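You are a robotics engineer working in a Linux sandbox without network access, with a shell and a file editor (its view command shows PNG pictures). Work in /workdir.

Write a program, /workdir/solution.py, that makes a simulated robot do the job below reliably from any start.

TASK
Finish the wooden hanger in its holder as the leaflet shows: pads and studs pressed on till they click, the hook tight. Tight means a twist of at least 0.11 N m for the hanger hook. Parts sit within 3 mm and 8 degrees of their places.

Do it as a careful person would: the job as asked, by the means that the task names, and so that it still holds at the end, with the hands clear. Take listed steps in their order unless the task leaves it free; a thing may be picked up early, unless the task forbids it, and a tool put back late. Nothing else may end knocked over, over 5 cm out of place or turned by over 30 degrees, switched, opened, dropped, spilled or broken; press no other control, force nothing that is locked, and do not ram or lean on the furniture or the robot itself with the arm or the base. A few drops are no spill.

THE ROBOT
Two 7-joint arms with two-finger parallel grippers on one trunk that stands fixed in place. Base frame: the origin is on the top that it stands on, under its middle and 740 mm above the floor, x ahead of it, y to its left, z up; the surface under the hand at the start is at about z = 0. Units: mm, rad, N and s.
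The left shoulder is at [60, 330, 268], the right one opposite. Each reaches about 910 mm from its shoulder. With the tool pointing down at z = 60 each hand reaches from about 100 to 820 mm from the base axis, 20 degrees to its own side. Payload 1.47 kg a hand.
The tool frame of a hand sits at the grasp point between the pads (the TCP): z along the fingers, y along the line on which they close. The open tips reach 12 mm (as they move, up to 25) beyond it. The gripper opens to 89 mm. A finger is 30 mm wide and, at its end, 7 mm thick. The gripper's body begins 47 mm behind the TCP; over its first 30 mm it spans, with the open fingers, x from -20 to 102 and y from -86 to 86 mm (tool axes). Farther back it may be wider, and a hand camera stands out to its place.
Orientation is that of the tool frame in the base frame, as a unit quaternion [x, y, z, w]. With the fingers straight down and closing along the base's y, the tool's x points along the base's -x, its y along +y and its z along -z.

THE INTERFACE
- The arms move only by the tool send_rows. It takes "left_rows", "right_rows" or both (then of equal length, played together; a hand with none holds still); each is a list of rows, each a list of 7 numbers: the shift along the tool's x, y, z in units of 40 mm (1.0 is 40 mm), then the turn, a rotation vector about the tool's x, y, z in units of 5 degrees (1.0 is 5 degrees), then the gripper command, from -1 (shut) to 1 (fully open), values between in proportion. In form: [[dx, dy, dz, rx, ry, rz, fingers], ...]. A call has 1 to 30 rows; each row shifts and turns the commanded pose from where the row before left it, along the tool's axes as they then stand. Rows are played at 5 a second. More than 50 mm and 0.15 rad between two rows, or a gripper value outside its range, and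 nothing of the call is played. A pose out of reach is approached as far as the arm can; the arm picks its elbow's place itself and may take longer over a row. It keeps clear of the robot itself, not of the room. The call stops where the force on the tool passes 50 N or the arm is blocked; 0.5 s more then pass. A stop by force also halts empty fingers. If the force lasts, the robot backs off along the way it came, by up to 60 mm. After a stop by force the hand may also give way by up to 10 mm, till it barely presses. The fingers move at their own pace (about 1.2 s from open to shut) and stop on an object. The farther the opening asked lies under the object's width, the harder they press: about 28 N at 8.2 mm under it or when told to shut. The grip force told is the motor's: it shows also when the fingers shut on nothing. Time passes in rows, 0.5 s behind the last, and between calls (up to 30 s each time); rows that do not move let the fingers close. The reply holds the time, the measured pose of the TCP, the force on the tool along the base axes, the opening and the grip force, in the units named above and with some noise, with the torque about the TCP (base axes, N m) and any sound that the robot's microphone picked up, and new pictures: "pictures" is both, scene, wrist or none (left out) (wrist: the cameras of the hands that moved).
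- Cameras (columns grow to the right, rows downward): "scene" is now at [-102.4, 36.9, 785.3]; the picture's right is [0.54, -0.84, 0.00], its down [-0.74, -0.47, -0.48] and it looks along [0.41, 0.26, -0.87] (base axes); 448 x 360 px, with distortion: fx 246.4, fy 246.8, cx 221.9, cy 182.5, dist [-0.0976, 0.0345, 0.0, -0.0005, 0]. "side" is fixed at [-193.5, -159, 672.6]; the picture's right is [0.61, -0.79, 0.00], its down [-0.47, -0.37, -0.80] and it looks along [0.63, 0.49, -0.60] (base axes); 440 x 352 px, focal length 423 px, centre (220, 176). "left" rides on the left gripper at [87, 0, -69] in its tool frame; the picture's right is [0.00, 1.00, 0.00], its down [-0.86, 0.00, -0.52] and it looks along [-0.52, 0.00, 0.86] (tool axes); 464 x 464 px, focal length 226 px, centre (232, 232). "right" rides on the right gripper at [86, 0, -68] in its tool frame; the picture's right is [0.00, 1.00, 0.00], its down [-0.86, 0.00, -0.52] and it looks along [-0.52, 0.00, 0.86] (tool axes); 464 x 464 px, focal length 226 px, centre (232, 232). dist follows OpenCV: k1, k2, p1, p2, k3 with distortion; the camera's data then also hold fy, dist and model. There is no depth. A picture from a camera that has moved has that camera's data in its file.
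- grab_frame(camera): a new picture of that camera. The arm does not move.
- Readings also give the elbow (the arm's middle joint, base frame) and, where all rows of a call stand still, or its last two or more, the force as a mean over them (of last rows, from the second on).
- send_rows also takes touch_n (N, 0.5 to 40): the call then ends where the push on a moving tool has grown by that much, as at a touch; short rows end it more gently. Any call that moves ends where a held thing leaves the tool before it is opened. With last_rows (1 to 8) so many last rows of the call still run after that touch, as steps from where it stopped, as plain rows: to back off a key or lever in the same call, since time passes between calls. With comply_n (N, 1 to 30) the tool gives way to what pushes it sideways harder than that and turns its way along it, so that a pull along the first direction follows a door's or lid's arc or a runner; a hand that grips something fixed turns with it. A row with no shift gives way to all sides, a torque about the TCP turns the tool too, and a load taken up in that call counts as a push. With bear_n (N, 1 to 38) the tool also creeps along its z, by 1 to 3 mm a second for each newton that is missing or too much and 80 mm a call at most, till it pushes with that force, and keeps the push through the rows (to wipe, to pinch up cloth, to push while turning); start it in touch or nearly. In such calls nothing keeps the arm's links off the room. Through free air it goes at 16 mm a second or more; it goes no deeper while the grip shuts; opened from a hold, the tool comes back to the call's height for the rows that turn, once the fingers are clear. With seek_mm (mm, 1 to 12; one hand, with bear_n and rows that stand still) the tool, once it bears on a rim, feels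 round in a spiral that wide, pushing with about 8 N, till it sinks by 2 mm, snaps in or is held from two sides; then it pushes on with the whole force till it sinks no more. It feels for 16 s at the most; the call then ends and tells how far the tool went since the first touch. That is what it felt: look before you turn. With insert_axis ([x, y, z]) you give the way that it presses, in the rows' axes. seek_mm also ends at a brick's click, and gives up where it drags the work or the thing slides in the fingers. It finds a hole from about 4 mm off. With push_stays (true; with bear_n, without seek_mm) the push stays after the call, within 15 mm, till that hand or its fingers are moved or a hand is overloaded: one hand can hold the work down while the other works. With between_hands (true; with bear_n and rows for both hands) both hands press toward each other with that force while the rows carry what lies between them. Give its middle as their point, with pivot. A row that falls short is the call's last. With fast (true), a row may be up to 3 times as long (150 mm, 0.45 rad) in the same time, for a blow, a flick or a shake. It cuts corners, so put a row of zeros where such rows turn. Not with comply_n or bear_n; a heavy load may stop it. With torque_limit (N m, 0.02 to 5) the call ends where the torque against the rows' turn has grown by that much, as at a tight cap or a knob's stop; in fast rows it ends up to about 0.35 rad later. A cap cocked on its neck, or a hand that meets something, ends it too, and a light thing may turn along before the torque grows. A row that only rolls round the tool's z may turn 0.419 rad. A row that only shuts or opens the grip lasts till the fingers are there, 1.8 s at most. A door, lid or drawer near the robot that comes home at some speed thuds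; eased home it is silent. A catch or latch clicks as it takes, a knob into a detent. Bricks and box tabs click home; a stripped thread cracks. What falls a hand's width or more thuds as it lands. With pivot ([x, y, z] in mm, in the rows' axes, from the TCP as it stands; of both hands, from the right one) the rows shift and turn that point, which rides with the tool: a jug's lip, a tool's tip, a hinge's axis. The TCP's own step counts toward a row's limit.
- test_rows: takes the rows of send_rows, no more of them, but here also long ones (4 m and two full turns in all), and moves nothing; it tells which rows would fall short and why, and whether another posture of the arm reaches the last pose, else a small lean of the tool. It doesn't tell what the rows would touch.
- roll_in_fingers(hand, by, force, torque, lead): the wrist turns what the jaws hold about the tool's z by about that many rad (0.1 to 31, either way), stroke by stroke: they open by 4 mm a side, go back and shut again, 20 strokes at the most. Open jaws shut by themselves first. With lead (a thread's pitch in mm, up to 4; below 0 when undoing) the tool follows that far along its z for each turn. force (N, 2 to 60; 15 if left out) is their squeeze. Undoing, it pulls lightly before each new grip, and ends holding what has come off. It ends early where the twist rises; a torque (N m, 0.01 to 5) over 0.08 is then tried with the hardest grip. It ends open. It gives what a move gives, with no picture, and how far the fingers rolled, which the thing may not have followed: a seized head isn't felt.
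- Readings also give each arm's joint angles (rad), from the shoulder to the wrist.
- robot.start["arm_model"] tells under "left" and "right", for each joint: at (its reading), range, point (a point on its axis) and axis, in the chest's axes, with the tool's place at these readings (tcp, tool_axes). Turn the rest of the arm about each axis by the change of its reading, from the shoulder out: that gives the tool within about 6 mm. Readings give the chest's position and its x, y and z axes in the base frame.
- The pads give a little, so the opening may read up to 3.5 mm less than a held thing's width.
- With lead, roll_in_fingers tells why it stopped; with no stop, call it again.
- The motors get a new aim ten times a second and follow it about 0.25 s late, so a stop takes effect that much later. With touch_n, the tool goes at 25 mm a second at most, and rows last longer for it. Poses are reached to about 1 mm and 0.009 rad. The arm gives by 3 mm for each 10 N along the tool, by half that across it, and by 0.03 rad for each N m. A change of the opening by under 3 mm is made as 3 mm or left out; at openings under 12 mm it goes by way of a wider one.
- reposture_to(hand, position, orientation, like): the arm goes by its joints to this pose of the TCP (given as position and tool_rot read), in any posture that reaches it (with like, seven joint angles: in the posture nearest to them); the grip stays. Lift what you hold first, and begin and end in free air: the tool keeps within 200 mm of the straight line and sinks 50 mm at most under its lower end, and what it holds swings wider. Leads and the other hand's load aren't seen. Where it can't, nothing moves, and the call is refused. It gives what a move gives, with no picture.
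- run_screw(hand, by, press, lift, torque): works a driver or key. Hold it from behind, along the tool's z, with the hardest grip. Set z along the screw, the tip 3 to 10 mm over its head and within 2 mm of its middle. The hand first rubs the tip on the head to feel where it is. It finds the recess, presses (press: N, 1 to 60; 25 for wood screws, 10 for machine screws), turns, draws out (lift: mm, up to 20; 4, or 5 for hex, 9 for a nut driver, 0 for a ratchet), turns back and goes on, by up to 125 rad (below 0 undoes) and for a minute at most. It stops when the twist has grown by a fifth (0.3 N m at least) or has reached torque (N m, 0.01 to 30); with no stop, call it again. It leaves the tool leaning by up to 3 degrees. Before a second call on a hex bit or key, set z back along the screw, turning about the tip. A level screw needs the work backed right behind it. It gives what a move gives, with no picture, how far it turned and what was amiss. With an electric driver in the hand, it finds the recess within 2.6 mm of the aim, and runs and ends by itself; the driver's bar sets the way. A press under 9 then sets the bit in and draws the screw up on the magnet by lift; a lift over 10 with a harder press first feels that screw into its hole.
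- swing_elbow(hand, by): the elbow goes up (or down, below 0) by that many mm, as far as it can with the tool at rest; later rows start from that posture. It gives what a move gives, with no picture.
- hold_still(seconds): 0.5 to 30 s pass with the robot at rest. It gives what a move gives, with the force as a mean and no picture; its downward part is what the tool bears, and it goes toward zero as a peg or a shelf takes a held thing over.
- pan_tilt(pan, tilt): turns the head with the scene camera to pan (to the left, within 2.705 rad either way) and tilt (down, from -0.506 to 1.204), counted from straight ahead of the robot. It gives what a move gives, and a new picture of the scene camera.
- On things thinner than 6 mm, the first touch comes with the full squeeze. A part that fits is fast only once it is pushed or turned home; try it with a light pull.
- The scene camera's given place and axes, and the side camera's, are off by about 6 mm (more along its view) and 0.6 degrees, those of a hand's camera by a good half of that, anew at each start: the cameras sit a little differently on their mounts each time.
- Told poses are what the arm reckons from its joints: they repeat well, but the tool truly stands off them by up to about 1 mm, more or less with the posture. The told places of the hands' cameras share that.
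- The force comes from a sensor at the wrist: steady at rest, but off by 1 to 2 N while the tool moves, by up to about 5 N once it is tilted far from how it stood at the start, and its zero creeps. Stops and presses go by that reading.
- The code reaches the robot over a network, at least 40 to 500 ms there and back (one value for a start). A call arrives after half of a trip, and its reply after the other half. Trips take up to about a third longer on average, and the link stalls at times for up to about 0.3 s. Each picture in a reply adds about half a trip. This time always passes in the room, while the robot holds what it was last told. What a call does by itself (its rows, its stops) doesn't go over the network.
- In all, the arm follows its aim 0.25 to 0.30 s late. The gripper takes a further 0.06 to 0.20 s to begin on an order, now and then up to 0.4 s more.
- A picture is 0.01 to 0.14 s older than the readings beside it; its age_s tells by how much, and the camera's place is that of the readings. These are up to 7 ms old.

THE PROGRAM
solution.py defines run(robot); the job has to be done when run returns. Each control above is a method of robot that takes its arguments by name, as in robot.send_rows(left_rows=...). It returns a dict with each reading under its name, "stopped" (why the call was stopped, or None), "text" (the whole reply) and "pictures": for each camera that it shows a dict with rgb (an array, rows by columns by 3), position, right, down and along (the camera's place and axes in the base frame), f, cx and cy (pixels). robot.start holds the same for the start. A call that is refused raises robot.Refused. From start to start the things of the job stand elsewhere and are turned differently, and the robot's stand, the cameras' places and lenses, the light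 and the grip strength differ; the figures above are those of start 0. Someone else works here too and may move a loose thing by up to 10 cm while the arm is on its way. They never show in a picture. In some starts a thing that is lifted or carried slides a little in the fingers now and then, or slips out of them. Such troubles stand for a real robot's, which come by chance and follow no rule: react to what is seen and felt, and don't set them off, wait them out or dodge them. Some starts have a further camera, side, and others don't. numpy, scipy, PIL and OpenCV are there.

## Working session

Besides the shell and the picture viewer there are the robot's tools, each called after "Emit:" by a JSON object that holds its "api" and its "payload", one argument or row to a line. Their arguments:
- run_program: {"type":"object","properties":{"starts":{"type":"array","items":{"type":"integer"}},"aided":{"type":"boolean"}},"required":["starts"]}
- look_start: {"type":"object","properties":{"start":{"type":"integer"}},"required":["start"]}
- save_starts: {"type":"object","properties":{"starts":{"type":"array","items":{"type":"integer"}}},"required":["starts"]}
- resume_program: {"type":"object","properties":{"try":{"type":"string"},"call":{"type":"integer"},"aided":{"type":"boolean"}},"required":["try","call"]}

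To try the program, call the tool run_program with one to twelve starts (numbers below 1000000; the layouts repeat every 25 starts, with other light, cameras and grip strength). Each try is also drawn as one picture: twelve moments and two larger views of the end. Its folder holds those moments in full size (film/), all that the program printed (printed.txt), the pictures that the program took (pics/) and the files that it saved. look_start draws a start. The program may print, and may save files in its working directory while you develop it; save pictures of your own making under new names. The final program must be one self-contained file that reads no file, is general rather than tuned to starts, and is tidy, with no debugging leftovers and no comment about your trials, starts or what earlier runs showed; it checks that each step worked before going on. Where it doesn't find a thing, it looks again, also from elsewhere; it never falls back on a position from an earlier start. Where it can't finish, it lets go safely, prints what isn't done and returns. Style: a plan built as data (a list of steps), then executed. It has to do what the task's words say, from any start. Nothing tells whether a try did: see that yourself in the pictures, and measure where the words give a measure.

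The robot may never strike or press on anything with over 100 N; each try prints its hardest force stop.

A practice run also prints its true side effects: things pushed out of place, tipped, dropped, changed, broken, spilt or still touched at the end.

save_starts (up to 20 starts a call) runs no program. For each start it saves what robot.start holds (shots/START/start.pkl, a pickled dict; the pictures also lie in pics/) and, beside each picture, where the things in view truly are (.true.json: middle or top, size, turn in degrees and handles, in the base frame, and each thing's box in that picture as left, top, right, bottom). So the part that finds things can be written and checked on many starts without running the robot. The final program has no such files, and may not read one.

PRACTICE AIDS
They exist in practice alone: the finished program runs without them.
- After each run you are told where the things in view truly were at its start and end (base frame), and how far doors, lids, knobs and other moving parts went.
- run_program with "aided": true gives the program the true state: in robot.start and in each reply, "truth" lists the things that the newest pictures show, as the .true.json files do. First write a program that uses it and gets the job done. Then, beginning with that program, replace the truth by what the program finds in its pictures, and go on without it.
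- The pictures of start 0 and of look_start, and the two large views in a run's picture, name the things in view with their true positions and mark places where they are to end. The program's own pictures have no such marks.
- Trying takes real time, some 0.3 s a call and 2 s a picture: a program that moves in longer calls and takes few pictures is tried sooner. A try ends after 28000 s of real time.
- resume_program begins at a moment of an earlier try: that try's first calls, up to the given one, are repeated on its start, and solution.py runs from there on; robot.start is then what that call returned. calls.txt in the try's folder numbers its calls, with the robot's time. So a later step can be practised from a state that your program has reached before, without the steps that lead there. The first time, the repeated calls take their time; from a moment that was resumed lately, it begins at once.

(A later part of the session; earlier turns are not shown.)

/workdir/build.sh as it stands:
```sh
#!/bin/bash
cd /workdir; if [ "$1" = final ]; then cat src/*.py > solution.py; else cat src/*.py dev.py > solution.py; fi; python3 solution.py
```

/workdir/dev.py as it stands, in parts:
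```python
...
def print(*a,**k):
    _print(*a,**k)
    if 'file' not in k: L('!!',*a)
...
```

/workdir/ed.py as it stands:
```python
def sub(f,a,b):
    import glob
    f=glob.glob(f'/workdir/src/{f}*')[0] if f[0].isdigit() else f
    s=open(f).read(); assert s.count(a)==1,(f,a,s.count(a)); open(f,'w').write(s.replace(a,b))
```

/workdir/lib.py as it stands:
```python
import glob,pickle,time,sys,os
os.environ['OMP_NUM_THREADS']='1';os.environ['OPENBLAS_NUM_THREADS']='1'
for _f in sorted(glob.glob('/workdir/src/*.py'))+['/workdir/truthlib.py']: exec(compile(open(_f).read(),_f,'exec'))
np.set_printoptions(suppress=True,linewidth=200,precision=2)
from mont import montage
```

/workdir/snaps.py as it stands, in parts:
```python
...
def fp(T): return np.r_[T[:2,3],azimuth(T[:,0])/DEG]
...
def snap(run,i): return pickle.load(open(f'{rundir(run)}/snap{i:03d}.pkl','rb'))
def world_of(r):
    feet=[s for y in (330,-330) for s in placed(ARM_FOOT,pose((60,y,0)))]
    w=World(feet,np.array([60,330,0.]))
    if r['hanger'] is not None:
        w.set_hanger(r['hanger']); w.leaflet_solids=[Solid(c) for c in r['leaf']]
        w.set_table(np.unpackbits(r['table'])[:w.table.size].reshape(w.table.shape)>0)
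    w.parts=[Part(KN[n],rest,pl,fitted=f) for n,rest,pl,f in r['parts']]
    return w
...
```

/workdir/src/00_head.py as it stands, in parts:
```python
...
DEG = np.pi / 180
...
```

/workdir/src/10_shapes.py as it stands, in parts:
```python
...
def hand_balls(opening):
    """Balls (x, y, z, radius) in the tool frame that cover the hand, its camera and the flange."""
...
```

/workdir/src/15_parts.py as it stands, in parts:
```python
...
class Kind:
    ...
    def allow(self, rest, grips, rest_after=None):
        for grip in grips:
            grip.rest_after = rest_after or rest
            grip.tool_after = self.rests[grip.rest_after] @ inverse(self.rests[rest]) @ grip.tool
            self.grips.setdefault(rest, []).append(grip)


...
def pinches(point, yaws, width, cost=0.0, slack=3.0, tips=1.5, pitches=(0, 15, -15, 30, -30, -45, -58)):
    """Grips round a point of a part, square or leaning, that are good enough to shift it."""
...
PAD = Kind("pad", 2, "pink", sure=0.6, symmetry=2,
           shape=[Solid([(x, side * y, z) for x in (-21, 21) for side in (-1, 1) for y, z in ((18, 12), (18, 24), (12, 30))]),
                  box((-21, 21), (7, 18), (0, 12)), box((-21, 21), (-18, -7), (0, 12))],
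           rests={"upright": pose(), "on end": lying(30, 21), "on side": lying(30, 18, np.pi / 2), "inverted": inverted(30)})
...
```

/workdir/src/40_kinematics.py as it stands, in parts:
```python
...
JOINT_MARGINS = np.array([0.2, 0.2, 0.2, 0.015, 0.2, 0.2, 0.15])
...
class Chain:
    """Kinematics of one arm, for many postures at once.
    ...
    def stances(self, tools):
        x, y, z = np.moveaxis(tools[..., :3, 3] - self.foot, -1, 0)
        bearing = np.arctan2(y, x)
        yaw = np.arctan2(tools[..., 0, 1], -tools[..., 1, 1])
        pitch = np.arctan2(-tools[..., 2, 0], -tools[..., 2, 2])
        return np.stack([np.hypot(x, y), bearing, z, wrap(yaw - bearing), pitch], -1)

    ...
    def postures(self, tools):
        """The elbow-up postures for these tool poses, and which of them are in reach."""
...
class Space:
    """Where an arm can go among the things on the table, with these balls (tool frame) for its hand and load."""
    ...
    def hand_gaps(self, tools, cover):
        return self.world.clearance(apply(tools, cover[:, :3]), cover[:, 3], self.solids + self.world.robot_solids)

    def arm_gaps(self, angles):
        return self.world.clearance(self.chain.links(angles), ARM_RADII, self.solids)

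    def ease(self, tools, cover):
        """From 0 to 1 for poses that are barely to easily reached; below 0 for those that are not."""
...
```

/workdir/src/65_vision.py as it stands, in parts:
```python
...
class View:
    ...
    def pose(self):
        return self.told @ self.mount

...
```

```bash
cd /workdir && cat runs/017_start10/log.txt | cut -c1-230 | head -70; cat layouts.py; python3 layouts.py | cut -c1-250
```

```text
parts [0, 1, 2, 3, 4, 5, 6, 7, 8, 9, 10] pad upright [  5. 470.  88.] 0.94; pad upright [150. 399. 123.] 0.94; size ring lying [ 36. 552.  35.] 0.83; stud lying [218. 350. 124.] 0.91; stud lying [ 219.  201. -153.] 0.90; hook lyin
hanger [244.6 435.  -75.5] [([245.0, 435.0, 75.0], -76.0)] mount [-3.1 -3.6  0.3] [0.25, -0.09, 0.3]
 see [11, 12] True stud lying [217.8 350.7 124.8] 0.88  ([219.0, 350.0, 8.0], 42.0, 88)
t=7.9 right SHIFT stud r694b78z26y-63p-0 w 28 46 -> r626b48z26y-113p0 [485. 125.  45.]
  reposture right True r300b78z400y-63p-0
    touc2.5 [480.9 133.6  24.9] F [-0.2  0.3  1. ] o 27.2  
  reposture right True r300b-20z400y110p-0
  reposture left True r300b-22z400y-38p-0
  reposture left True r300b-29z400y-76p-0
 see [13, 14] True stud lying [484.1 123.2  46.9] 0.91  ([485.0, 123.0, 8.0], -35.0, 87)
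t=220.0 left TURN stud r466b-28z27y75p-60 w 16 38 -> r496b-31z32y121p29 [485.  55.  90.]
 see [13, 14, 15] True stud lying [484.2 122.9  46.9] 0.91  ([485.0, 123.0, 8.0], -35.0, 87)
  reposture left True r300b-32z400y-13p0
 see [16, 17] True stud upright [485.3  55.6  -3.3] 0.9  ([486.0, 56.0, 13.0], 67.0, 0)
t=275.2 left SHIFT stud r506b-33z26y-30p-0 w 16 34 -> r506b-33z26y-27p-0 [485.  55.   0.]
 see [16, 17, 18] True stud upright [485.2  55.8   2.3] 0.93  ([486.0, 56.0, 13.0], 67.0, 0)
 see [19, 20] True stud upright [485.9  55.7   7.4] 0.91  ([486.0, 55.0, 13.0], 71.0, 0)
t=312.7 left FIT stud r506b-33z30y-140p-0 w 16 36 -> r239b45z108y59p-0 [227.8 499.9 -75.5]
 see [19, 20, 21] True stud upright [486.   55.8   6.6] 0.93 ? ([486.0, 55.0, 13.0], 71.0, 0)
  reposture left True r300b45z400y59p-0
  held 22 [227.5 499.5 163.4] 15.6 ([228.0, 500.0, 147.0], -12.0, 0)
    touc2.5 [ 0.1 -0.3  0.3] F [ 0.3 -0.4  0.5] o 15.6  
    top 1.1
    touc27.6 [227.4 499.1 126.8] F [ 2.  -3.4 24.2] o 0.0 snap 
 see [23, 24] True stud lying [ 218.   201.2 -155.7] 0.8  ([219.0, 202.0, 8.0], -154.0, 89)
t=381.5 left SHIFT stud r204b-39z31y63p30 w 16 34 -> r472b-26z31y-79p30 [485. 125.  75.]
 see [23, 24, 25] True stud lying [ 218.2  201.2 -155.5] 0.82  ([219.0, 202.0, 8.0], -154.0, 89)
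 see [26, 27] True stud lying [487.1 122.9  75.8] 0.93  ([487.0, 123.0, 8.0], -6.0, 87)
t=425.4 left TURN stud r479b-28z27y104p-60 w 16 38 -> r496b-31z32y121p29 [485.  55.  90.]
 see [26, 27, 28] True stud lying [487.4 122.7  75.7] 0.93  ([487.0, 123.0, 8.0], -6.0, 87)
  reposture left True r300b-32z400y-13p0
 see [29, 30] True stud upright [485.2  54.7  -2.8] 0.9  ([485.0, 55.0, 13.0], 67.0, 0)
t=485.0 left FIT stud r506b-33z30y-30p-0 w 16 36 -> r205b11z108y-87p-0 [261.4 370.2 -15.5]
 see [29, 30, 31] True stud upright [485.1  54.9  -4.5] 0.93  ([485.0, 55.0, 13.0], 67.0, 0)
  held 32 [261.7 370.  163.1] 15.6 ([262.0, 370.0, 146.0], 54.0, 0)
    touc2.5 [-0.6  1.   7.5] F [ 0.4 -1.1  1.1] o 15.6  
    bear8 seek4 [-0.8  0.5  0.7] F [ 0.2 -0.6  0.5] o 15.6   it sank and bea
    top 1.2
    touc34.2 [261.8 369.7 126.7] F [-0.6  0.6 17.4] o 0.0 snap 
 see [33, 34] True pad upright [149.5 397.3 123.4] 0.91  ([150.0, 399.0, 15.0], -57.0, 0)
 see [35, 36] True pad upright [  4.5 468.2  88. ] 0.91  ([5.0, 470.0, 15.0], -92.0, 0)
t=559.8 left SHIFT pad r151b112z33y-24p30 w 36 54 -> r275b139z33y-19p30 [-145.  510.  120.]
 see [35, 36, 37] True pad upright [  5.1 467.5  87.7] 0.92  ([5.0, 470.0, 15.0], -92.0, 0)
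 see [38, 39] True pad upright [-147.3  510.5  119.7] 0.91  ([-146.0, 513.0, 15.0], -60.0, 0)
t=601.2 left FIT pad r275b139z32y-19p-0 w 36 56 -> r273b56z70y49p-0 [213.3 556.  104.5]
 see [38, 39, 40] True pad upright [-146.6  511.1  119.6] 0.92  ([-146.0, 513.0, 15.0], -60.0, 0)
  held 41 [213.6 555.8 124.4] 36.0 ([213.0, 558.0, 107.0], -75.0, 0)
    touc2.5 [0.1 0.8 9. ] F [ 0.7 -1.   1. ] o 36.0  
    bear8 seek4 [2.2 0.5 1.2] F [ 0.6 -0.9  1.2] o 36.0   it sank and bea
    top 0.5
    touc18.7 [213.4 555.9  91.4] F [-0.1 -1.2 29.1] o 0.0 snap 
 see [34, 42] True pad upright [150.  397.3 123.5] 0.92  ([150.0, 399.0, 15.0], -57.0, 0)
!! press on the right pad: found no pad that the fingers can get at
 see [42, 43] True pad upright [149.8 397.4 123.4] 0.92  ([150.0, 399.0, 15.0], -57.0, 0)
!! press on the right pad: found no pad that the fingers can get at
 see [43, 44] True pad upright [149.1 397.2 123.5] 0.91  ([150.0, 399.0, 15.0], -57.0, 0)
!! press on the right pad: found no pad that the fingers can get at
 see [44, 45] True pad upright [149.3 397.1 123.2] 0.92  ([150.0, 399.0, 15.0], -57.0, 0)
!! press on the right pad: found no pad that the fingers can get at
 see [45, 46] True pad upright [149.1 397.5 123.3] 0.92  ([150.0, 399.0, 15.0], -57.0, 0)
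!! press on the right pad: found no pad that the fingers can get at
 see [46, 47] True pad upright [149.2 397.3 123.4] 0.92  ([150.0, 399.0, 15.0], -57.0, 0)
!! press on the right pad: found no pad that the fingers can get at
 see [47, 48] True pad upright [149.1 397.5 123.2] 0.92  ([150.0, 399.0, 15.0], -57.0, 0)
!! press on the right pad: found no pad that the fingers can get at
 see [48, 49] True pad upright [149.3 397.2 123.4] 0.92  ([150.0, 399.0, 15.0], -57.0, 0)
!! press on the right pad: found no pad that the fingers can get at
 see [49, 50] True pad upright [149.4 397.1 123.3] 0.92  ([150.0, 399.0, 15.0], -57.0, 0)
!! press on the right pad: found no pad that the fingers can get at
!! Stopped: could not press on the right pad
import json,glob,numpy as np
def layout(s):
    T=[]
    for f in sorted(glob.glob(f'/workdir/shots/{s}/pics/*.true.json')):
        for t in json.load(open(f))['things']:
            if not any(t['name']==u['name'] and np.allclose(t['centre'],u['centre'],atol=2) for u in T): T.append(t)
    return T
if __name__=='__main__':
    import cv2
    S=0.42;W=int(900*S);H=int(800*S)
    M=np.full((5*H,5*W,3),255,np.uint8)
    for s in range(25):
        im=np.full((H,W,3),245,np.uint8)
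        P=lambda x,y:(int((780-y)*S),int((720-x)*S))
        cv2.circle(im,P(60,330),int(63*S),(150,150,150),-1); cv2.circle(im,P(60,330),int(212*S),(150,150,150),1); cv2.circle(im,P(60,-330),int(715*S),(0,150,0),1)
        for t in layout(s):
            n=t['name'];x,y,z=t['centre'];a=np.radians(t.get('yaw',0));sx,sy,sz=t.get('size',[150,150,70])
            col={'ring':(0,200,230),'pad':(180,100,255),'stud':(255,0,0),'hook':(0,0,0),'hanger':(20,70,130),'leaflet':(200,200,200)}.get(n.split()[-1],(230,180,100))
            if 'wooden' in n: sx,sy=320,70
            if 'stud' in n: sx=25
            if 'hook' in n and t['tilt']>45: sy=82
            u=np.array([np.cos(a),np.sin(a)]);v=np.array([-u[1],u[0]])
            pts=np.array([P(*(np.array([x,y])+i*sx/2*u+j*sy/2*v)) for i,j in[(1,1),(1,-1),(-1,-1),(-1,1)]])
            if 'hook' in n:
                cv2.polylines(im,[pts],True,col,1); cv2.circle(im,P(*(np.array([x,y])+(33*v if sy==82 else 0))),4,col,-1)
            else: cv2.fillPoly(im,[pts],col)
            if 'stud' in n: cv2.line(im,P(x,y),P(*(np.array([x,y])+40*u)),col,1)
        cv2.putText(im,str(s),(5,20),0,0.7,(0,0,0),2); cv2.rectangle(im,(0,0),(W-1,H-1),(0,0,0),1)
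        M[s//5*H:(s//5+1)*H,s%5*W:(s%5+1)*W]=im
    cv2.imwrite('v/lay.png',M)
    for s in range(25): print(s,len([t for t in layout(s) if t['name'].split()[-1] in('ring','pad','stud','hook')]),end='; ')
0 6; 1 6; 2 6; 3 6; 4 6; 5 6; 6 6; 7 6; 8 6; 9 6; 10 6; 11 6; 12 6; 13 6; 14 6; 15 6; 16 6; 17 6; 18 6; 19 6; 20 6; 21 6; 22 6; 23 6; 24 6; 
```

View /workdir/v/lay.png

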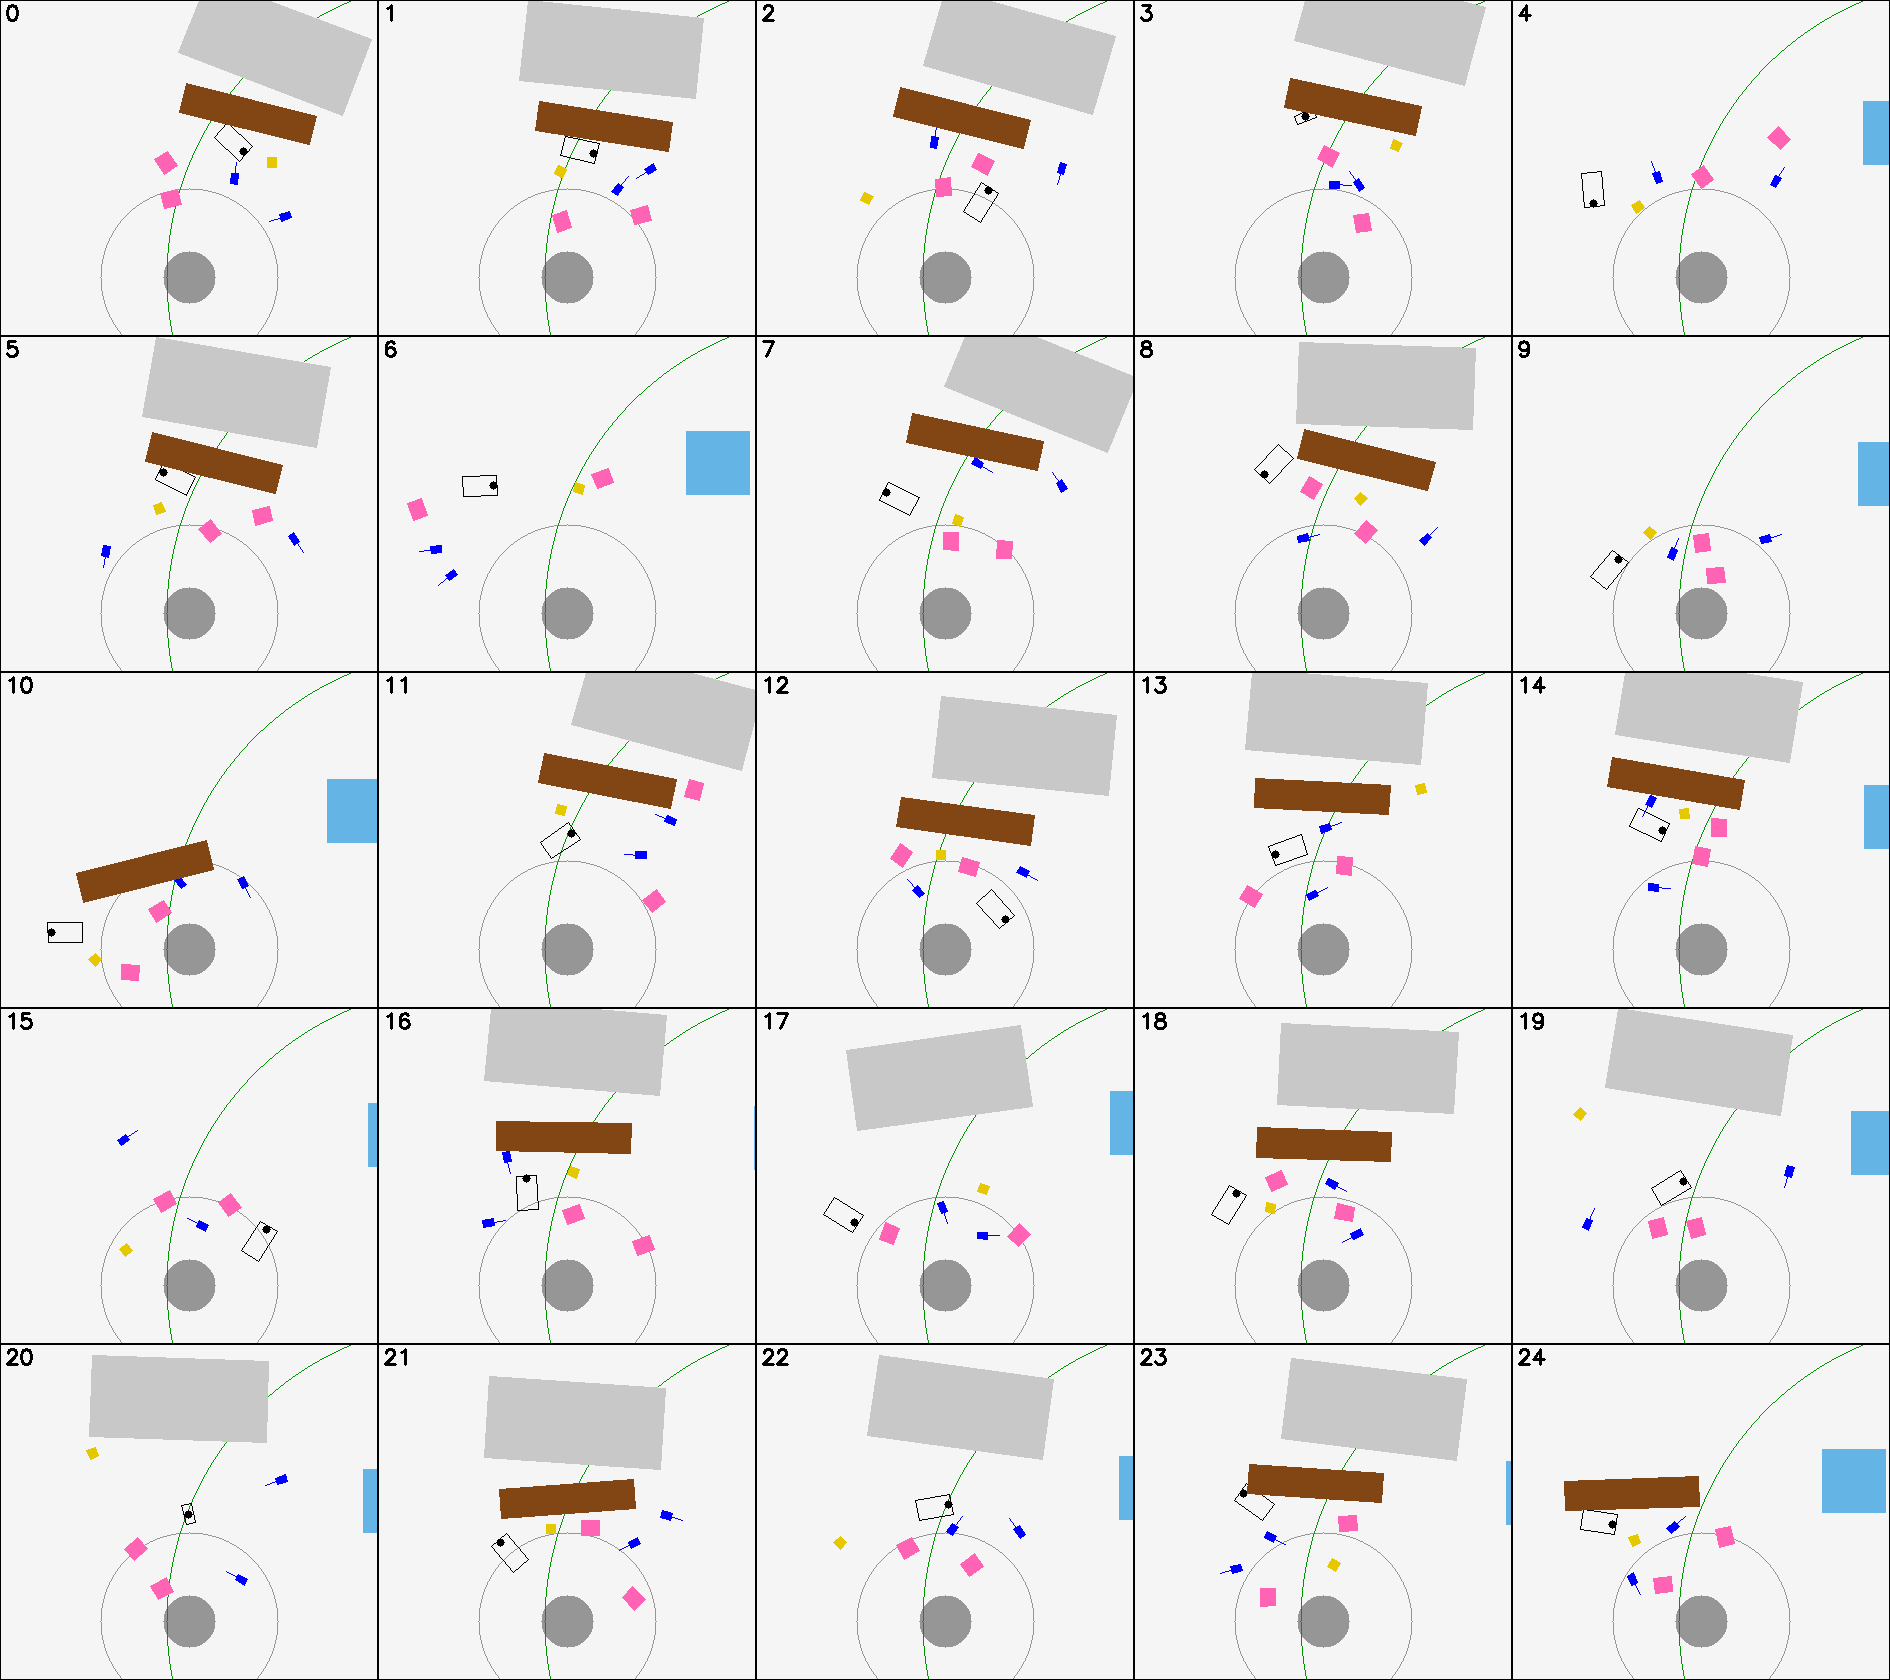

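```bash
cd /workdir && cat plantest.py truthlib.py
```

```text
from lib import *
from layouts import layout
def truth(s):
    T=layout(s)
    for f in glob.glob('runs/*/truth.pkl')+glob.glob('runs/*/survey.pkl'):
        if int(f.split('start')[1].split('/')[0])%25==s:
            D=pickle.load(open(f,'rb')); D=sum([r['truth'] for r in D],[]) if 'survey' in f else D
            T+=[t for t in D if 'wooden' in t['name'] or 'leaflet' in t['name'] or 'blue' in t['name']]; break
    return T
def make(s):
    st=pickle.load(open(f'shots/{s}/start.pkl','rb')); c=Chain(st['arm_model']['left'],pose(st['chest position']))
    T=truth(s); H,L=true_frames(T)
    if H is None and L is None: H=flat_pose(420,330,-np.pi/2)
    if H is None: H=L@pose((0,-70,0))
    if L is None: L=H@pose((0,80,0))
    w=World(placed(ARM_FOOT,pose(c.foot))); w.set_hanger(H); w.set_leaflet(L); w.parts=true_parts(T)
    G=apply(inverse(L),GRID.reshape(-1,3)).reshape(GRID.shape)
    edge=max(660,max(p.middle[1] for p in w.parts)+30)
    tab=(GRID[...,0]>-30)&(GRID[...,1]<edge)&(G[...,1]<200)&~((G[...,1]>0)&(abs(G[...,0])<210))
    for t in T:
        if 'blue' in t['name']: tab&=np.linalg.norm(GRID-t['centre'],axis=-1)>120
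    w.set_table(tab); return c,w
def homes(H): return [(STUD,H@pose((-67,0,78))),(STUD,H@pose((67,0,78))),(PAD,H@pose((-124,0,38))),(PAD,H@pose((124,0,38))),(RING,H@pose((0,0,110))),(HOOK,H@pose((0,0,129)))]
def desc(c,t):
    s=c.stances(t); return f'r{s[0]:.0f}y{s[3]/DEG:.0f}p{s[4]/DEG:.0f}'
def solve(c,w):
    pl=Planner(c,w); tool=c.tools(np.array([300,0,300,0,0])); log=[]; good=True
    for kind,home in homes(w.hanger):
        for it in range(6):
            cand=sorted([p for p in w.parts if p.kind is kind and not p.fitted],key=lambda p:(p.rest!='upright',np.linalg.norm(p.middle-home[:3,3])))
            m=next(filter(None,(pl.next_move(p,home,tool) for p in cand)),None)
            if not m: log.append(f'**NO {kind.name} {cand[0].middle[:2].round()}**'); cand[0].fitted=True; cand[0].place=home; good=False; break
            g=m.grip
            if g.purpose==SHIFT: log.append(f'{m.part.kind.name[-4:]}({desc(c,m.pick)}w{g.width}o{g.opening})')
            else: log.append('FT'[g.purpose])
            m.part.place,m.part.rest,tool=m.target,g.rest_after,m.drop
            if g.purpose==FIT: m.part.fitted=True; break
    return good,log
if __name__=='__main__':
    for s in map(int,sys.argv[1:]) if sys.argv[1:] else range(25):
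        t=time.time(); print(s,' '.join(solve(*make(s))[1]),round(time.time()-t))
def views_of(R,mount):
    out=[]
    for r in R:
        q=r.get('st',r); side=list(r['pictures'])[0]; p=r['pictures'][side]
        if 'left_position' in q: T=pose(q[side+'_position'],Rotation.from_quat(q[side+'_tool_rot']).as_rotvec())
        else:
            C=pose(p['position']);C[:3,:3]=np.c_[p['right'],p['down'],p['along']]; K=pose((85.8,.3,-70.5)); K[:3,:3]=np.array([[0,1,0],[-.856,0,-.517],[-.517,0,.856]]).T; T=C@inverse(K)
        out.append(View(p,T,q.get(side+'_opening',88.8),mount))
    return out
def fp(T): return np.r_[T[:2,3],azimuth(T[:,0])/DEG]
KINDS_BY={'ring':RING,'pad':PAD,'stud':STUD,'hook':HOOK}
def true_parts(T):
    out=[]
    for t in T:
        k=KINDS_BY.get(t['name'].split()[-1])
        if not k: continue
        x,y,z=t['centre'];yaw=t['yaw']*DEG; tilt=t['tilt']
        if z>45: continue
        rest='upright'
        if tilt>135: rest='inverted' if k is not RING else 'upright'
        elif tilt>45:
            rest='lying'
            if k is HOOK: rest='lying right' if z>4 else 'flat right'; yaw+=np.pi/2
            if k is PAD: rest='on side'
        out.append(Part(k,rest,flat_pose(x,y,yaw)))
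    return out
def true_frames(T):
    H=L=None
    for t in T:
        if 'wooden' in t['name']: H=flat_pose(*t['centre'][:2],t['yaw']*DEG)
        if 'leaflet' in t['name']: L=flat_pose(*t['centre'][:2],t['yaw']*DEG)@pose((0,-96.5,0))
    return H,L
```

```bash
cd /workdir && cat > t.py <<'E'
from snaps import *
st=pickle.load(open('shots/10/start.pkl','rb'))
C={s:Chain(st['arm_model'][s],pose(st['chest position'])) for s in('left','right')}
r=snap('017_start10',45); w=world_of(r)
print([(p.kind.name,p.rest,fp(p.place),p.fitted) for p in w.parts])
part=[p for p in w.parts if p.kind is PAD and not p.fitted][0]
for side,c in C.items():
    sp=Space(c,w,[part])
    for g in PAD.grips['upright']:
        if g.opening-g.width>12: continue
        t=(part.place@g.tool)[None]; cover=np.vstack([hand_balls(g.opening),hand_balls(g.width)])
        hg=sp.hand_gaps(t,cover)[0]
        if hg<-15: continue
        a,reached=c.postures(t); s=c.stances(t[0])
        slack=(np.minimum(a-c.low,c.high-a)-JOINT_MARGINS)[0]
        print(side,g.width,f'r{s[0]:.0f} y{s[3]/DEG:.0f} p{s[4]/DEG:.0f}',round(hg,1),reached[0],round(sp.arm_gaps(a)[0]),slack.argmin(),slack.min().round(2),a[0,5].round(2),sp.ease(t,cover))
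E
python3 t.py
```

```text
[('pad', 'upright', array([213.26, 556.04, 104.52]), True), ('pad', 'upright', array([149.1 , 397.19, 123.52]), False), ('size ring', 'lying', array([ 35.9 , 551.96,  34.97]), False), ('stud', 'upright', array([227.8 , 499.89, -75.48]), True), ('stud', 'upright', array([261.4 , 370.17, -15.48]), True), ('hook', 'lying right', array([ 98.98, 624.92,  91.89]), False)]
left 36 r111 y90 p-45 -14.3 True 10 3 0.03 0.93 [-1.43]
left 36 r111 y91 p-58 -6.7 False 10 6 -0.15 1.24 [-0.67]
left 36 r112 y-97 p-45 -4.7 True 10 3 0.08 0.95 [-0.47]
left 36 r113 y-98 p-58 3.5 False 10 6 -0.15 1.23 [-1.]
left 51 r112 y107 p-30 -2.3 False 10 3 -0.02 0.91 [-0.23]
left 51 r113 y-164 p-30 -14.0 True 10 6 -0.12 0.95 [-1.4]
left 51 r116 y-118 p-0 -13.6 False 10 1 -0.2 1.91 [-1.36]
left 51 r111 y-113 p-15 -9.4 False 10 3 -0.02 1.3 [-0.94]
left 51 r112 y-114 p-30 2.7 False 10 3 -0.02 0.91 [-1.]
left 51 r114 y-116 p-45 3.4 True 10 6 -0.01 1.02 [-0.04]
left 51 r115 y-117 p-58 1.3 False 10 6 -0.15 1.23 [-1.]
left 51 r112 y-73 p30 -6.8 False 10 3 -0.02 0.91 [-0.68]
left 51 r121 y15 p-0 -8.0 False 10 1 -0.2 1.88 [-0.8]
left 51 r110 y17 p15 -13.8 False 10 3 -0.02 0.96 [-1.38]
left 51 r116 y62 p-0 -13.6 False 10 1 -0.2 1.91 [-1.36]
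left 51 r111 y67 p15 -9.4 False 10 3 -0.02 1.31 [-0.94]
left 51 r112 y66 p30 2.7 False 10 3 -0.02 0.91 [-1.]
right 36 r728 y41 p-45 -14.3 True 10 1 0.95 0.53 [-1.43]
right 36 r725 y41 p-58 -6.7 True 10 6 0.67 0.71 [-0.67]
right 36 r738 y-140 p-45 -4.7 False 10 6 0.38 1.88 [-0.47]
right 36 r740 y-140 p-58 3.5 False 10 3 0.29 2.1 [-1.]
right 51 r732 y61 p-30 -2.3 True 10 1 0.81 0.88 [-0.23]
right 51 r734 y151 p-30 -14.0 False 10 6 0.2 1.7 [-1.4]
right 51 r742 y-160 p-0 -13.6 False 10 6 0.12 1.29 [-1.36]
right 51 r732 y-159 p-15 -9.4 False 10 6 0.1 1.7 [-0.94]
right 51 r734 y-160 p-30 2.7 False 10 6 0.07 1.74 [-1.]
right 51 r738 y-160 p-45 3.4 False 10 6 0.08 2.01 [-1.]
right 51 r740 y-160 p-58 1.3 False 10 6 0.12 2.24 [-1.]
right 51 r732 y-119 p30 -6.8 True 10 1 0.81 0.88 [-0.68]
right 51 r741 y-29 p-0 -8.0 False 10 1 0.55 1.29 [-0.8]
right 51 r732 y-30 p15 -13.8 False 10 3 0.27 1.67 [-1.38]
right 51 r742 y20 p-0 -13.6 False 10 1 0.54 1.29 [-1.36]
right 51 r732 y21 p15 -9.4 False 10 3 0.24 1.7 [-0.94]
right 51 r734 y20 p30 2.7 False 10 1 0.62 1.74 [-1.]
```

```bash
cd /workdir && cat > e.py <<'E'
from ed import sub
sub('80','TIGHTENING_ANGLE = 6 * DEG  # from','TIGHTENING_ANGLE = 10 * DEG  # from')
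sub('80','MOVES_PER_STEP = 9','MOVES_PER_STEP = 12')
sub('15','pitches=(0, 15, -15, 30, -30, -45, -58)','pitches=(0, 15, -15, 30, -30, 38, -38, -45, -52, -58)')
sub('15','''PAD.allow("upright", pinches((0, 0, 18), (20, 70, 110, 160, 200, 250, 290, 340), 51, cost=2, slack=17, tips=5))
''','''for pad_skew, pad_width in ((-10, 47), (10, 47), (-20, 51), (20, 51), (-30, 54), (30, 54)):
    PAD.allow("upright", pinches((0, 0, 18), pad_skew + np.arange(4) * 90, pad_width, abs(pad_skew) / 10, pad_width - 34, tips=5))
''')
E
python3 e.py; python3 t.py | awk '$NF !~ /-/' | head -40; ./build.sh
```

```text
[('pad', 'upright', array([213.26, 556.04, 104.52]), True), ('pad', 'upright', array([149.1 , 397.19, 123.52]), False), ('size ring', 'lying', array([ 35.9 , 551.96,  34.97]), False), ('stud', 'upright', array([227.8 , 499.89, -75.48]), True), ('stud', 'upright', array([261.4 , 370.17, -15.48]), True), ('hook', 'lying right', array([ 98.98, 624.92,  91.89]), False)]
left 47 r113 y74 p38 1.9 True 10 3 0.03 0.92 [0.19]
left 47 r113 y-106 p-38 1.9 True 10 3 0.03 0.92 [0.19]
left 47 r113 y-106 p-45 3.8 True 10 6 0.07 0.99 [0.38]
left 51 r113 y65 p38 3.2 True 10 3 0.08 0.94 [0.32]
left 51 r113 y-115 p-38 3.2 True 10 3 0.08 0.94 [0.32]
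left 54 r112 y56 p30 1.3 True 10 3 0.01 0.91 [0.06]
left 54 r113 y55 p38 1.9 True 10 3 0.12 0.97 [0.19]
left 54 r112 y-124 p-30 1.3 True 10 3 0.01 0.91 [0.06]
left 54 r113 y-125 p-38 1.9 True 10 6 0.07 0.97 [0.19]
right 54 r732 y71 p-30 0.5 True 10 1 0.71 1.06 [0.05]
```

Emit:
{"api": "run_program", "payload": {
  "starts": [6,7,8,9,10,20,23,24],
  "aided": true
}}

```text
start 6: the program ran to its end; ended at 1084 s after 601 calls; force stops 0; side effects: none; picture: runs/018_start6/film.png
truly, at the start (base frame, mm): size ring middle [357.0, 301.0, 8.0], turned 165.0 degrees; shoulder pad middle [307.0, 686.0, 15.0], turned -161.0 degrees; strap stud middle [151.0, 605.0, 8.0], turned 130.0 degrees; shoulder pad middle [381.0, 245.0, 15.0], turned 112.0 degrees; strap stud middle [211.0, 641.0, 8.0], turned 96.0 degrees; hanger hook middle [363.0, 537.0, 7.0], turned -178.0 degrees; small blue t-shirt middle [417.0, -29.0, 24.0], its own corners (two of the hem, then the upper outer ends) [[401.0, -6.0, 2.0], [360.0, 39.0, 3.0], [381.0, 48.0, 4.0], [472.0, -75.0, 1.0]], the middle of its top edge [427.0, 91.0, 2.0], 26% lying open
truly, at the end (base frame, mm): size ring middle [421.0, 501.0, 118.0], turned -105.0 degrees; shoulder pad middle [424.0, 625.0, 53.0], turned -92.0 degrees; strap stud middle [419.0, 434.0, 91.0], turned -34.0 degrees; shoulder pad middle [417.0, 377.0, 53.0], turned -91.0 degrees; strap stud middle [422.0, 568.0, 91.0], turned -103.0 degrees; hanger hook middle [171.0, -155.0, 41.0], turned 105.0 degrees; folded orange t-shirt middle [381.0, -370.0, 30.0], turned -90.0 degrees; folded white t-shirt middle [388.0, -376.0, 10.0], turned -93.0 degrees; cedar block middle [172.0, -579.0, 9.0], turned -99.0 degrees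; wool soap middle [62.0, -576.0, 10.0], turned -85.0 degrees
press on the left stud: the part slipped out of the fingers
screw the hook tight: the part slipped out of the fingers
screw the hook tight: the part slipped out of the fingers
Stopped: could not screw the hook tight
Not done: screw the hook tight

start 7: the program ran to its end; ended at 1252 s after 609 calls; force stops 0; side effects: none; picture: runs/018_start7/film.png
truly, at the start (base frame, mm): size ring middle [280.0, 299.0, 8.0], turned 162.0 degrees; shoulder pad middle [211.0, 188.0, 15.0], turned -2.0 degrees; strap stud middle [417.0, 252.0, 8.0], turned -122.0 degrees; shoulder pad middle [231.0, 316.0, 15.0], turned -2.0 degrees; strap stud middle [363.0, 52.0, 8.0], turned 34.0 degrees; hanger hook middle [332.0, 439.0, 7.0], turned -27.0 degrees; small wooden hanger middle [467.0, 259.0, 75.0], turned -102.0 degrees; hanger leaflet middle [610.0, 101.0, 133.0], turned -112.0 degrees
truly, at the end (base frame, mm): size ring middle [468.0, 259.0, 118.0], turned -108.0 degrees; shoulder pad middle [440.0, 138.0, 53.0], turned -103.0 degrees; strap stud middle [482.0, 324.0, 91.0], turned -44.0 degrees; shoulder pad middle [494.0, 380.0, 53.0], turned 77.0 degrees; strap stud middle [453.0, 193.0, 91.0], turned 113.0 degrees; hanger hook middle [467.0, 259.0, 167.0], turned -103.0 degrees; folded orange t-shirt middle [268.0, -589.0, 30.0], turned -101.0 degrees; small blue t-shirt middle [367.0, -261.0, 24.0], its own corners (two of the hem, then the upper outer ends) [[354.0, -235.0, 2.0], [323.0, -183.0, 3.0], [345.0, -179.0, 4.0], [412.0, -316.0, 1.0]], the middle of its top edge [399.0, -145.0, 2.0], 26% lying open; folded white t-shirt middle [273.0, -597.0, 10.0],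 turned -104.0 degrees
press on the left stud: the part slipped out of the fingers
press on the right stud: the part slipped out of the fingers
press on the right stud: the part slipped out of the fingers
screw the hook tight: the part slipped out of the fingers
The hanger is finished.

start 8: the program ran to its end; ended at 897 s after 479 calls; force stops 0; side effects: none; picture: runs/018_start8/film.png
truly, at the start (base frame, mm): size ring middle [333.0, 240.0, 8.0], turned -45.0 degrees; shoulder pad middle [358.0, 358.0, 15.0], turned -30.0 degrees; strap stud middle [238.0, 377.0, 8.0], turned -76.0 degrees; shoulder pad middle [254.0, 227.0, 15.0], turned 138.0 degrees; strap stud middle [236.0, 85.0, 8.0], turned -44.0 degrees; hanger hook middle [415.0, 447.0, 7.0], turned 46.0 degrees; small wooden hanger middle [424.0, 227.0, 75.0], turned -104.0 degrees; hanger leaflet middle [601.0, 180.0, 133.0], turned -92.0 degrees
truly, at the end (base frame, mm): size ring middle [423.0, 228.0, 118.0], turned -26.0 degrees; shoulder pad middle [454.0, 348.0, 53.0], turned -104.0 degrees; strap stud middle [440.0, 293.0, 91.0], turned 169.0 degrees; shoulder pad middle [393.0, 108.0, 53.0], turned 76.0 degrees; strap stud middle [407.0, 163.0, 91.0], turned -77.0 degrees; hanger hook middle [424.0, 228.0, 167.0], turned -103.0 degrees; small blue t-shirt middle [306.0, -288.0, 24.0], its own corners (two of the hem, then the upper outer ends) [[294.0, -263.0, 2.0], [264.0, -209.0, 3.0], [287.0, -206.0, 4.0], [349.0, -345.0, 1.0]], the middle of its top edge [342.0, -174.0, 2.0], 26% lying open; folded orange t-shirt middle [196.0, -613.0, 30.0], turned -103.0 degrees; folded white t-shirt middle [201.0, -621.0, 10.0], turned -105.0 degrees
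The hanger is finished.

start 9: the program ran to its end; ended at 1750 s after 1017 calls; force stops 0; side effects: none; picture: runs/018_start9/film.png
truly, at the start (base frame, mm): size ring middle [252.0, 451.0, 8.0], turned 138.0 degrees; shoulder pad middle [227.0, 328.0, 15.0], turned 7.0 degrees; strap stud middle [201.0, 398.0, 8.0], turned -20.0 degrees; shoulder pad middle [149.0, 295.0, 15.0], turned -86.0 degrees; strap stud middle [236.0, 177.0, 8.0], turned -74.0 degrees; hanger hook middle [163.0, 548.0, 7.0], turned -129.0 degrees; folded orange t-shirt middle [384.0, -463.0, 30.0], turned -85.0 degrees; folded white t-shirt middle [391.0, -469.0, 10.0], turned -88.0 degrees; small blue t-shirt middle [391.0, -120.0, 24.0], its own corners (two of the hem, then the upper outer ends) [[373.0, -99.0, 2.0], [328.0, -57.0, 3.0], [349.0, -47.0, 4.0], [450.0, -161.0, 1.0]], the middle of its top edge [391.0, 0.0, 2.0], 26% lying open
truly, at the end (base frame, mm): size ring middle [252.0, 451.0, 8.0], turned 138.0 degrees; shoulder pad middle [175.0, -135.0, 18.0], turned -41.0 degrees; strap stud middle [346.0, 474.0, 91.0], turned -22.0 degrees; shoulder pad middle [343.0, 531.0, 53.0], turned -87.0 degrees; strap stud middle [354.0, 340.0, 91.0], turned 126.0 degrees; hanger hook middle [163.0, 548.0, 7.0], turned -129.0 degrees; folded orange t-shirt middle [384.0, -463.0, 30.0], turned -85.0 degrees; folded white t-shirt middle [391.0, -469.0, 10.0], turned -88.0 degrees; cedar block middle [193.0, -689.0, 9.0], turned -95.0 degrees; small blue t-shirt middle [391.0, -120.0, 24.0], its own corners (two of the hem, then the upper outer ends) [[373.0, -99.0, 2.0], [328.0, -57.0, 3.0], [349.0, -47.0, 4.0], [450.0, -161.0, 1.0]], the middle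 of its top edge [390.0, 0.0, 2.0], 26% lying open
press on the left stud: no clear way for the arm
press on the left stud: the stud stopped 17.7 mm above home
press on the right stud: the part slipped out of the fingers
press on the right stud: the part slipped out of the fingers
press on the left pad: the part slipped out of the fingers
press on the left pad: the pad is not where it was
press on the left pad: no clear way for the arm
press on the left pad: no clear way for the arm
press on the left pad: no clear way for the arm
press on the right pad: no clear way for the arm
press on the right pad: no clear way for the arm
press on the right pad: no clear way for the arm
press on the right pad: no clear way for the arm
press on the right pad: no clear way for the arm
press on the right pad: no clear way for the arm
press on the right pad: no clear way for the arm
press on the right pad: no clear way for the arm
press on the right pad: no clear way for the arm
press on the right pad: no clear way for the arm
press on the right pad: no clear way for the arm
Stopped: could not press on the right pad
Not done: press on the right pad; slip the size ring over the post; screw the hook tight

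start 10: the program ran to its end; ended at 631 s after 355 calls; force stops 0; side effects: none; picture: runs/018_start10/film.png
truly, at the start (base frame, mm): size ring middle [35.0, 553.0, 8.0], turned -137.0 degrees; shoulder pad middle [5.0, 470.0, 15.0], turned -92.0 degrees; strap stud middle [219.0, 350.0, 8.0], turned 42.0 degrees; shoulder pad middle [150.0, 399.0, 15.0], turned -57.0 degrees; strap stud middle [219.0, 202.0, 8.0], turned -154.0 degrees; hanger hook middle [100.0, 625.0, 2.0], turned 1.0 degrees; small blue t-shirt middle [388.0, -74.0, 24.0], its own corners (two of the hem, then the upper outer ends) [[365.0, -57.0, 2.0], [314.0, -25.0, 3.0], [331.0, -11.0, 4.0], [453.0, -103.0, 1.0]], the middle of its top edge [364.0, 43.0, 2.0], 26% lying open; small wooden hanger middle [245.0, 435.0, 75.0], turned -76.0 degrees
truly, at the end (base frame, mm): size ring middle [35.0, 553.0, 8.0], turned -137.0 degrees; shoulder pad middle [5.0, 470.0, 15.0], turned -92.0 degrees; strap stud middle [228.0, 500.0, 91.0], turned -11.0 degrees; shoulder pad middle [150.0, 399.0, 15.0], turned -57.0 degrees; strap stud middle [261.0, 370.0, 91.0], turned 105.0 degrees; hanger hook middle [100.0, 625.0, 2.0], turned 1.0 degrees; folded orange t-shirt middle [447.0, -412.0, 30.0], turned -74.0 degrees; folded white t-shirt middle [455.0, -417.0, 10.0], turned -77.0 degrees; cedar block middle [303.0, -670.0, 9.0], turned -84.0 degrees; small wooden hanger middle [244.0, 435.0, 75.0], turned -76.0 degrees; wool soap middle [197.0, -698.0, 10.0], turned -70.0 degrees
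press on the left pad: no clear way for the arm
press on the left pad: no clear way for the arm
press on the left pad: no clear way for the arm
press on the left pad: no clear way for the arm
press on the left pad: no clear way for the arm
press on the left pad: no clear way for the arm
press on the left pad: no clear way for the arm
press on the left pad: no clear way for the arm
press on the left pad: no clear way for the arm
press on the left pad: no clear way for the arm
press on the left pad: no clear way for the arm
press on the left pad: no clear way for the arm
Stopped: could not press on the left pad
Not done: press on the left pad; press on the right pad; slip the size ring over the post; screw the hook tight

start 20: the program ran to its end; ended at 1021 s after 482 calls; force stops 0; side effects: none; picture: runs/018_start20/film.png
truly, at the start (base frame, mm): size ring middle [460.0, 559.0, 8.0], turned -156.0 degrees; shoulder pad middle [232.0, 456.0, 15.0], turned -49.0 degrees; strap stud middle [159.0, 205.0, 8.0], turned 60.0 degrees; shoulder pad middle [137.0, 394.0, 15.0], turned 119.0 degrees; strap stud middle [397.0, 109.0, 8.0], turned 109.0 degrees; hanger hook middle [315.0, 331.0, 41.0], turned 12.0 degrees; small blue t-shirt middle [347.0, -161.0, 24.0], its own corners (two of the hem, then the upper outer ends) [[331.0, -138.0, 2.0], [292.0, -91.0, 3.0], [313.0, -83.0, 4.0], [401.0, -208.0, 1.0]], the middle of its top edge [361.0, -42.0, 2.0], 26% lying open; hanger leaflet middle [589.0, 353.0, 133.0], turned -92.0 degrees
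truly, at the end (base frame, mm): size ring middle [366.0, 368.0, 118.0], turned -99.0 degrees; shoulder pad middle [373.0, 491.0, 53.0], turned -94.0 degrees; strap stud middle [370.0, 435.0, 91.0], turned -8.0 degrees; shoulder pad middle [358.0, 244.0, 53.0], turned -94.0 degrees; strap stud middle [362.0, 301.0, 91.0], turned -50.0 degrees; hanger hook middle [366.0, 368.0, 167.0], turned -92.0 degrees; folded orange t-shirt middle [301.0, -501.0, 30.0], turned -92.0 degrees; folded white t-shirt middle [308.0, -507.0, 10.0], turned -95.0 degrees; small blue t-shirt middle [347.0, -161.0, 24.0], its own corners (two of the hem, then the upper outer ends) [[331.0, -138.0, 2.0], [292.0, -91.0, 3.0], [313.0, -83.0, 4.0], [401.0, -208.0, 1.0]], the middle of its top edge [361.0, -42.0, 2.0], 26% lying open
press on the right pad: no clear way for the arm
press on the right pad: no clear way for the arm
The hanger is finished.

start 23: the program ran to its end; ended at 1306 s after 693 calls; force stops 0; side effects: none; picture: runs/018_start23/film.png
truly, at the start (base frame, mm): size ring middle [194.0, 303.0, 8.0], turned 147.0 degrees; shoulder pad middle [117.0, 461.0, 15.0], turned 1.0 degrees; strap stud middle [260.0, 455.0, 8.0], turned -116.0 degrees; shoulder pad middle [292.0, 270.0, 15.0], turned 94.0 degrees; strap stud middle [185.0, 536.0, 8.0], turned 106.0 degrees; hanger hook middle [343.0, 493.0, 7.0], turned -37.0 degrees; hanger leaflet middle [565.0, 208.0, 133.0], turned -97.0 degrees; small blue t-shirt middle [366.0, -181.0, 24.0], its own corners (two of the hem, then the upper outer ends) [[350.0, -158.0, 2.0], [311.0, -111.0, 3.0], [333.0, -103.0, 4.0], [419.0, -229.0, 1.0]], the middle of its top edge [381.0, -62.0, 2.0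], 26% lying open; small wooden hanger middle [388.0, 348.0, 75.0], turned -94.0 degrees
truly, at the end (base frame, mm): size ring middle [388.0, 349.0, 118.0], turned -163.0 degrees; shoulder pad middle [380.0, 225.0, 53.0], turned -93.0 degrees; strap stud middle [393.0, 415.0, 91.0], turned 173.0 degrees; shoulder pad middle [397.0, 472.0, 53.0], turned -94.0 degrees; strap stud middle [384.0, 281.0, 91.0], turned -142.0 degrees; hanger hook middle [388.0, 348.0, 167.0], turned -93.0 degrees; folded orange t-shirt middle [318.0, -520.0, 30.0], turned -92.0 degrees; folded white t-shirt middle [324.0, -527.0, 10.0], turned -95.0 degrees; small blue t-shirt middle [366.0, -181.0, 24.0], its own corners (two of the hem, then the upper outer ends) [[350.0, -158.0, 2.0], [311.0, -111.0, 3.0], [333.0, -103.0, 3.0], [419.0, -229.0, 1.0]], the middle of its top edge [379.0, -59.0, 4.0], 26% lying open
press on the left stud: the part slipped out of the fingers
press on the right stud: the fingers met something on their way to the stud
screw the hook tight: the part slipped out of the fingers
screw the hook tight: the hook is not where it was
screw the hook tight: the part slipped out of the fingers
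screw the hook tight: the part slipped out of the fingers
The hanger is finished.

start 24: the program ran to its end; ended at 1316 s after 627 calls; force stops 0; side effects: none; picture: runs/018_start24/film.png
truly, at the start (base frame, mm): size ring middle [253.0, 488.0, 8.0], turned 22.0 degrees; shoulder pad middle [261.0, 273.0, 15.0], turned -167.0 degrees; strap stud middle [282.0, 397.0, 8.0], turned -48.0 degrees; shoulder pad middle [146.0, 420.0, 15.0], turned -84.0 degrees; strap stud middle [160.0, 493.0, 8.0], turned -153.0 degrees; hanger hook middle [296.0, 573.0, 7.0], turned 171.0 degrees; small blue t-shirt middle [395.0, -34.0, 24.0], its own corners (two of the hem, then the upper outer ends) [[377.0, -13.0, 2.0], [334.0, 30.0, 3.0], [354.0, 40.0, 4.0], [453.0, -76.0, 1.0]], the middle of its top edge [398.0, 86.0, 2.0], 26% lying open; small wooden hanger middle [363.0, 494.0, 75.0], turned -88.0 degrees
truly, at the end (base frame, mm): size ring middle [364.0, 495.0, 118.0], turned -17.0 degrees; shoulder pad middle [368.0, 371.0, 53.0], turned -88.0 degrees; strap stud middle [361.0, 561.0, 91.0], turned 27.0 degrees; shoulder pad middle [359.0, 618.0, 53.0], turned 92.0 degrees; strap stud middle [366.0, 428.0, 91.0], turned -150.0 degrees; hanger hook middle [363.0, 495.0, 167.0], turned -87.0 degrees; folded orange t-shirt middle [382.0, -377.0, 30.0], turned -86.0 degrees; folded white t-shirt middle [389.0, -383.0, 10.0], turned -89.0 degrees; cedar block middle [187.0, -599.0, 9.0], turned -96.0 degrees; small wooden hanger middle [363.0, 495.0, 75.0], turned -88.0 degrees
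press on the left pad: the part slipped out of the fingers
screw the hook tight: the hook does not lie as it seemed to
The hanger is finished.
```

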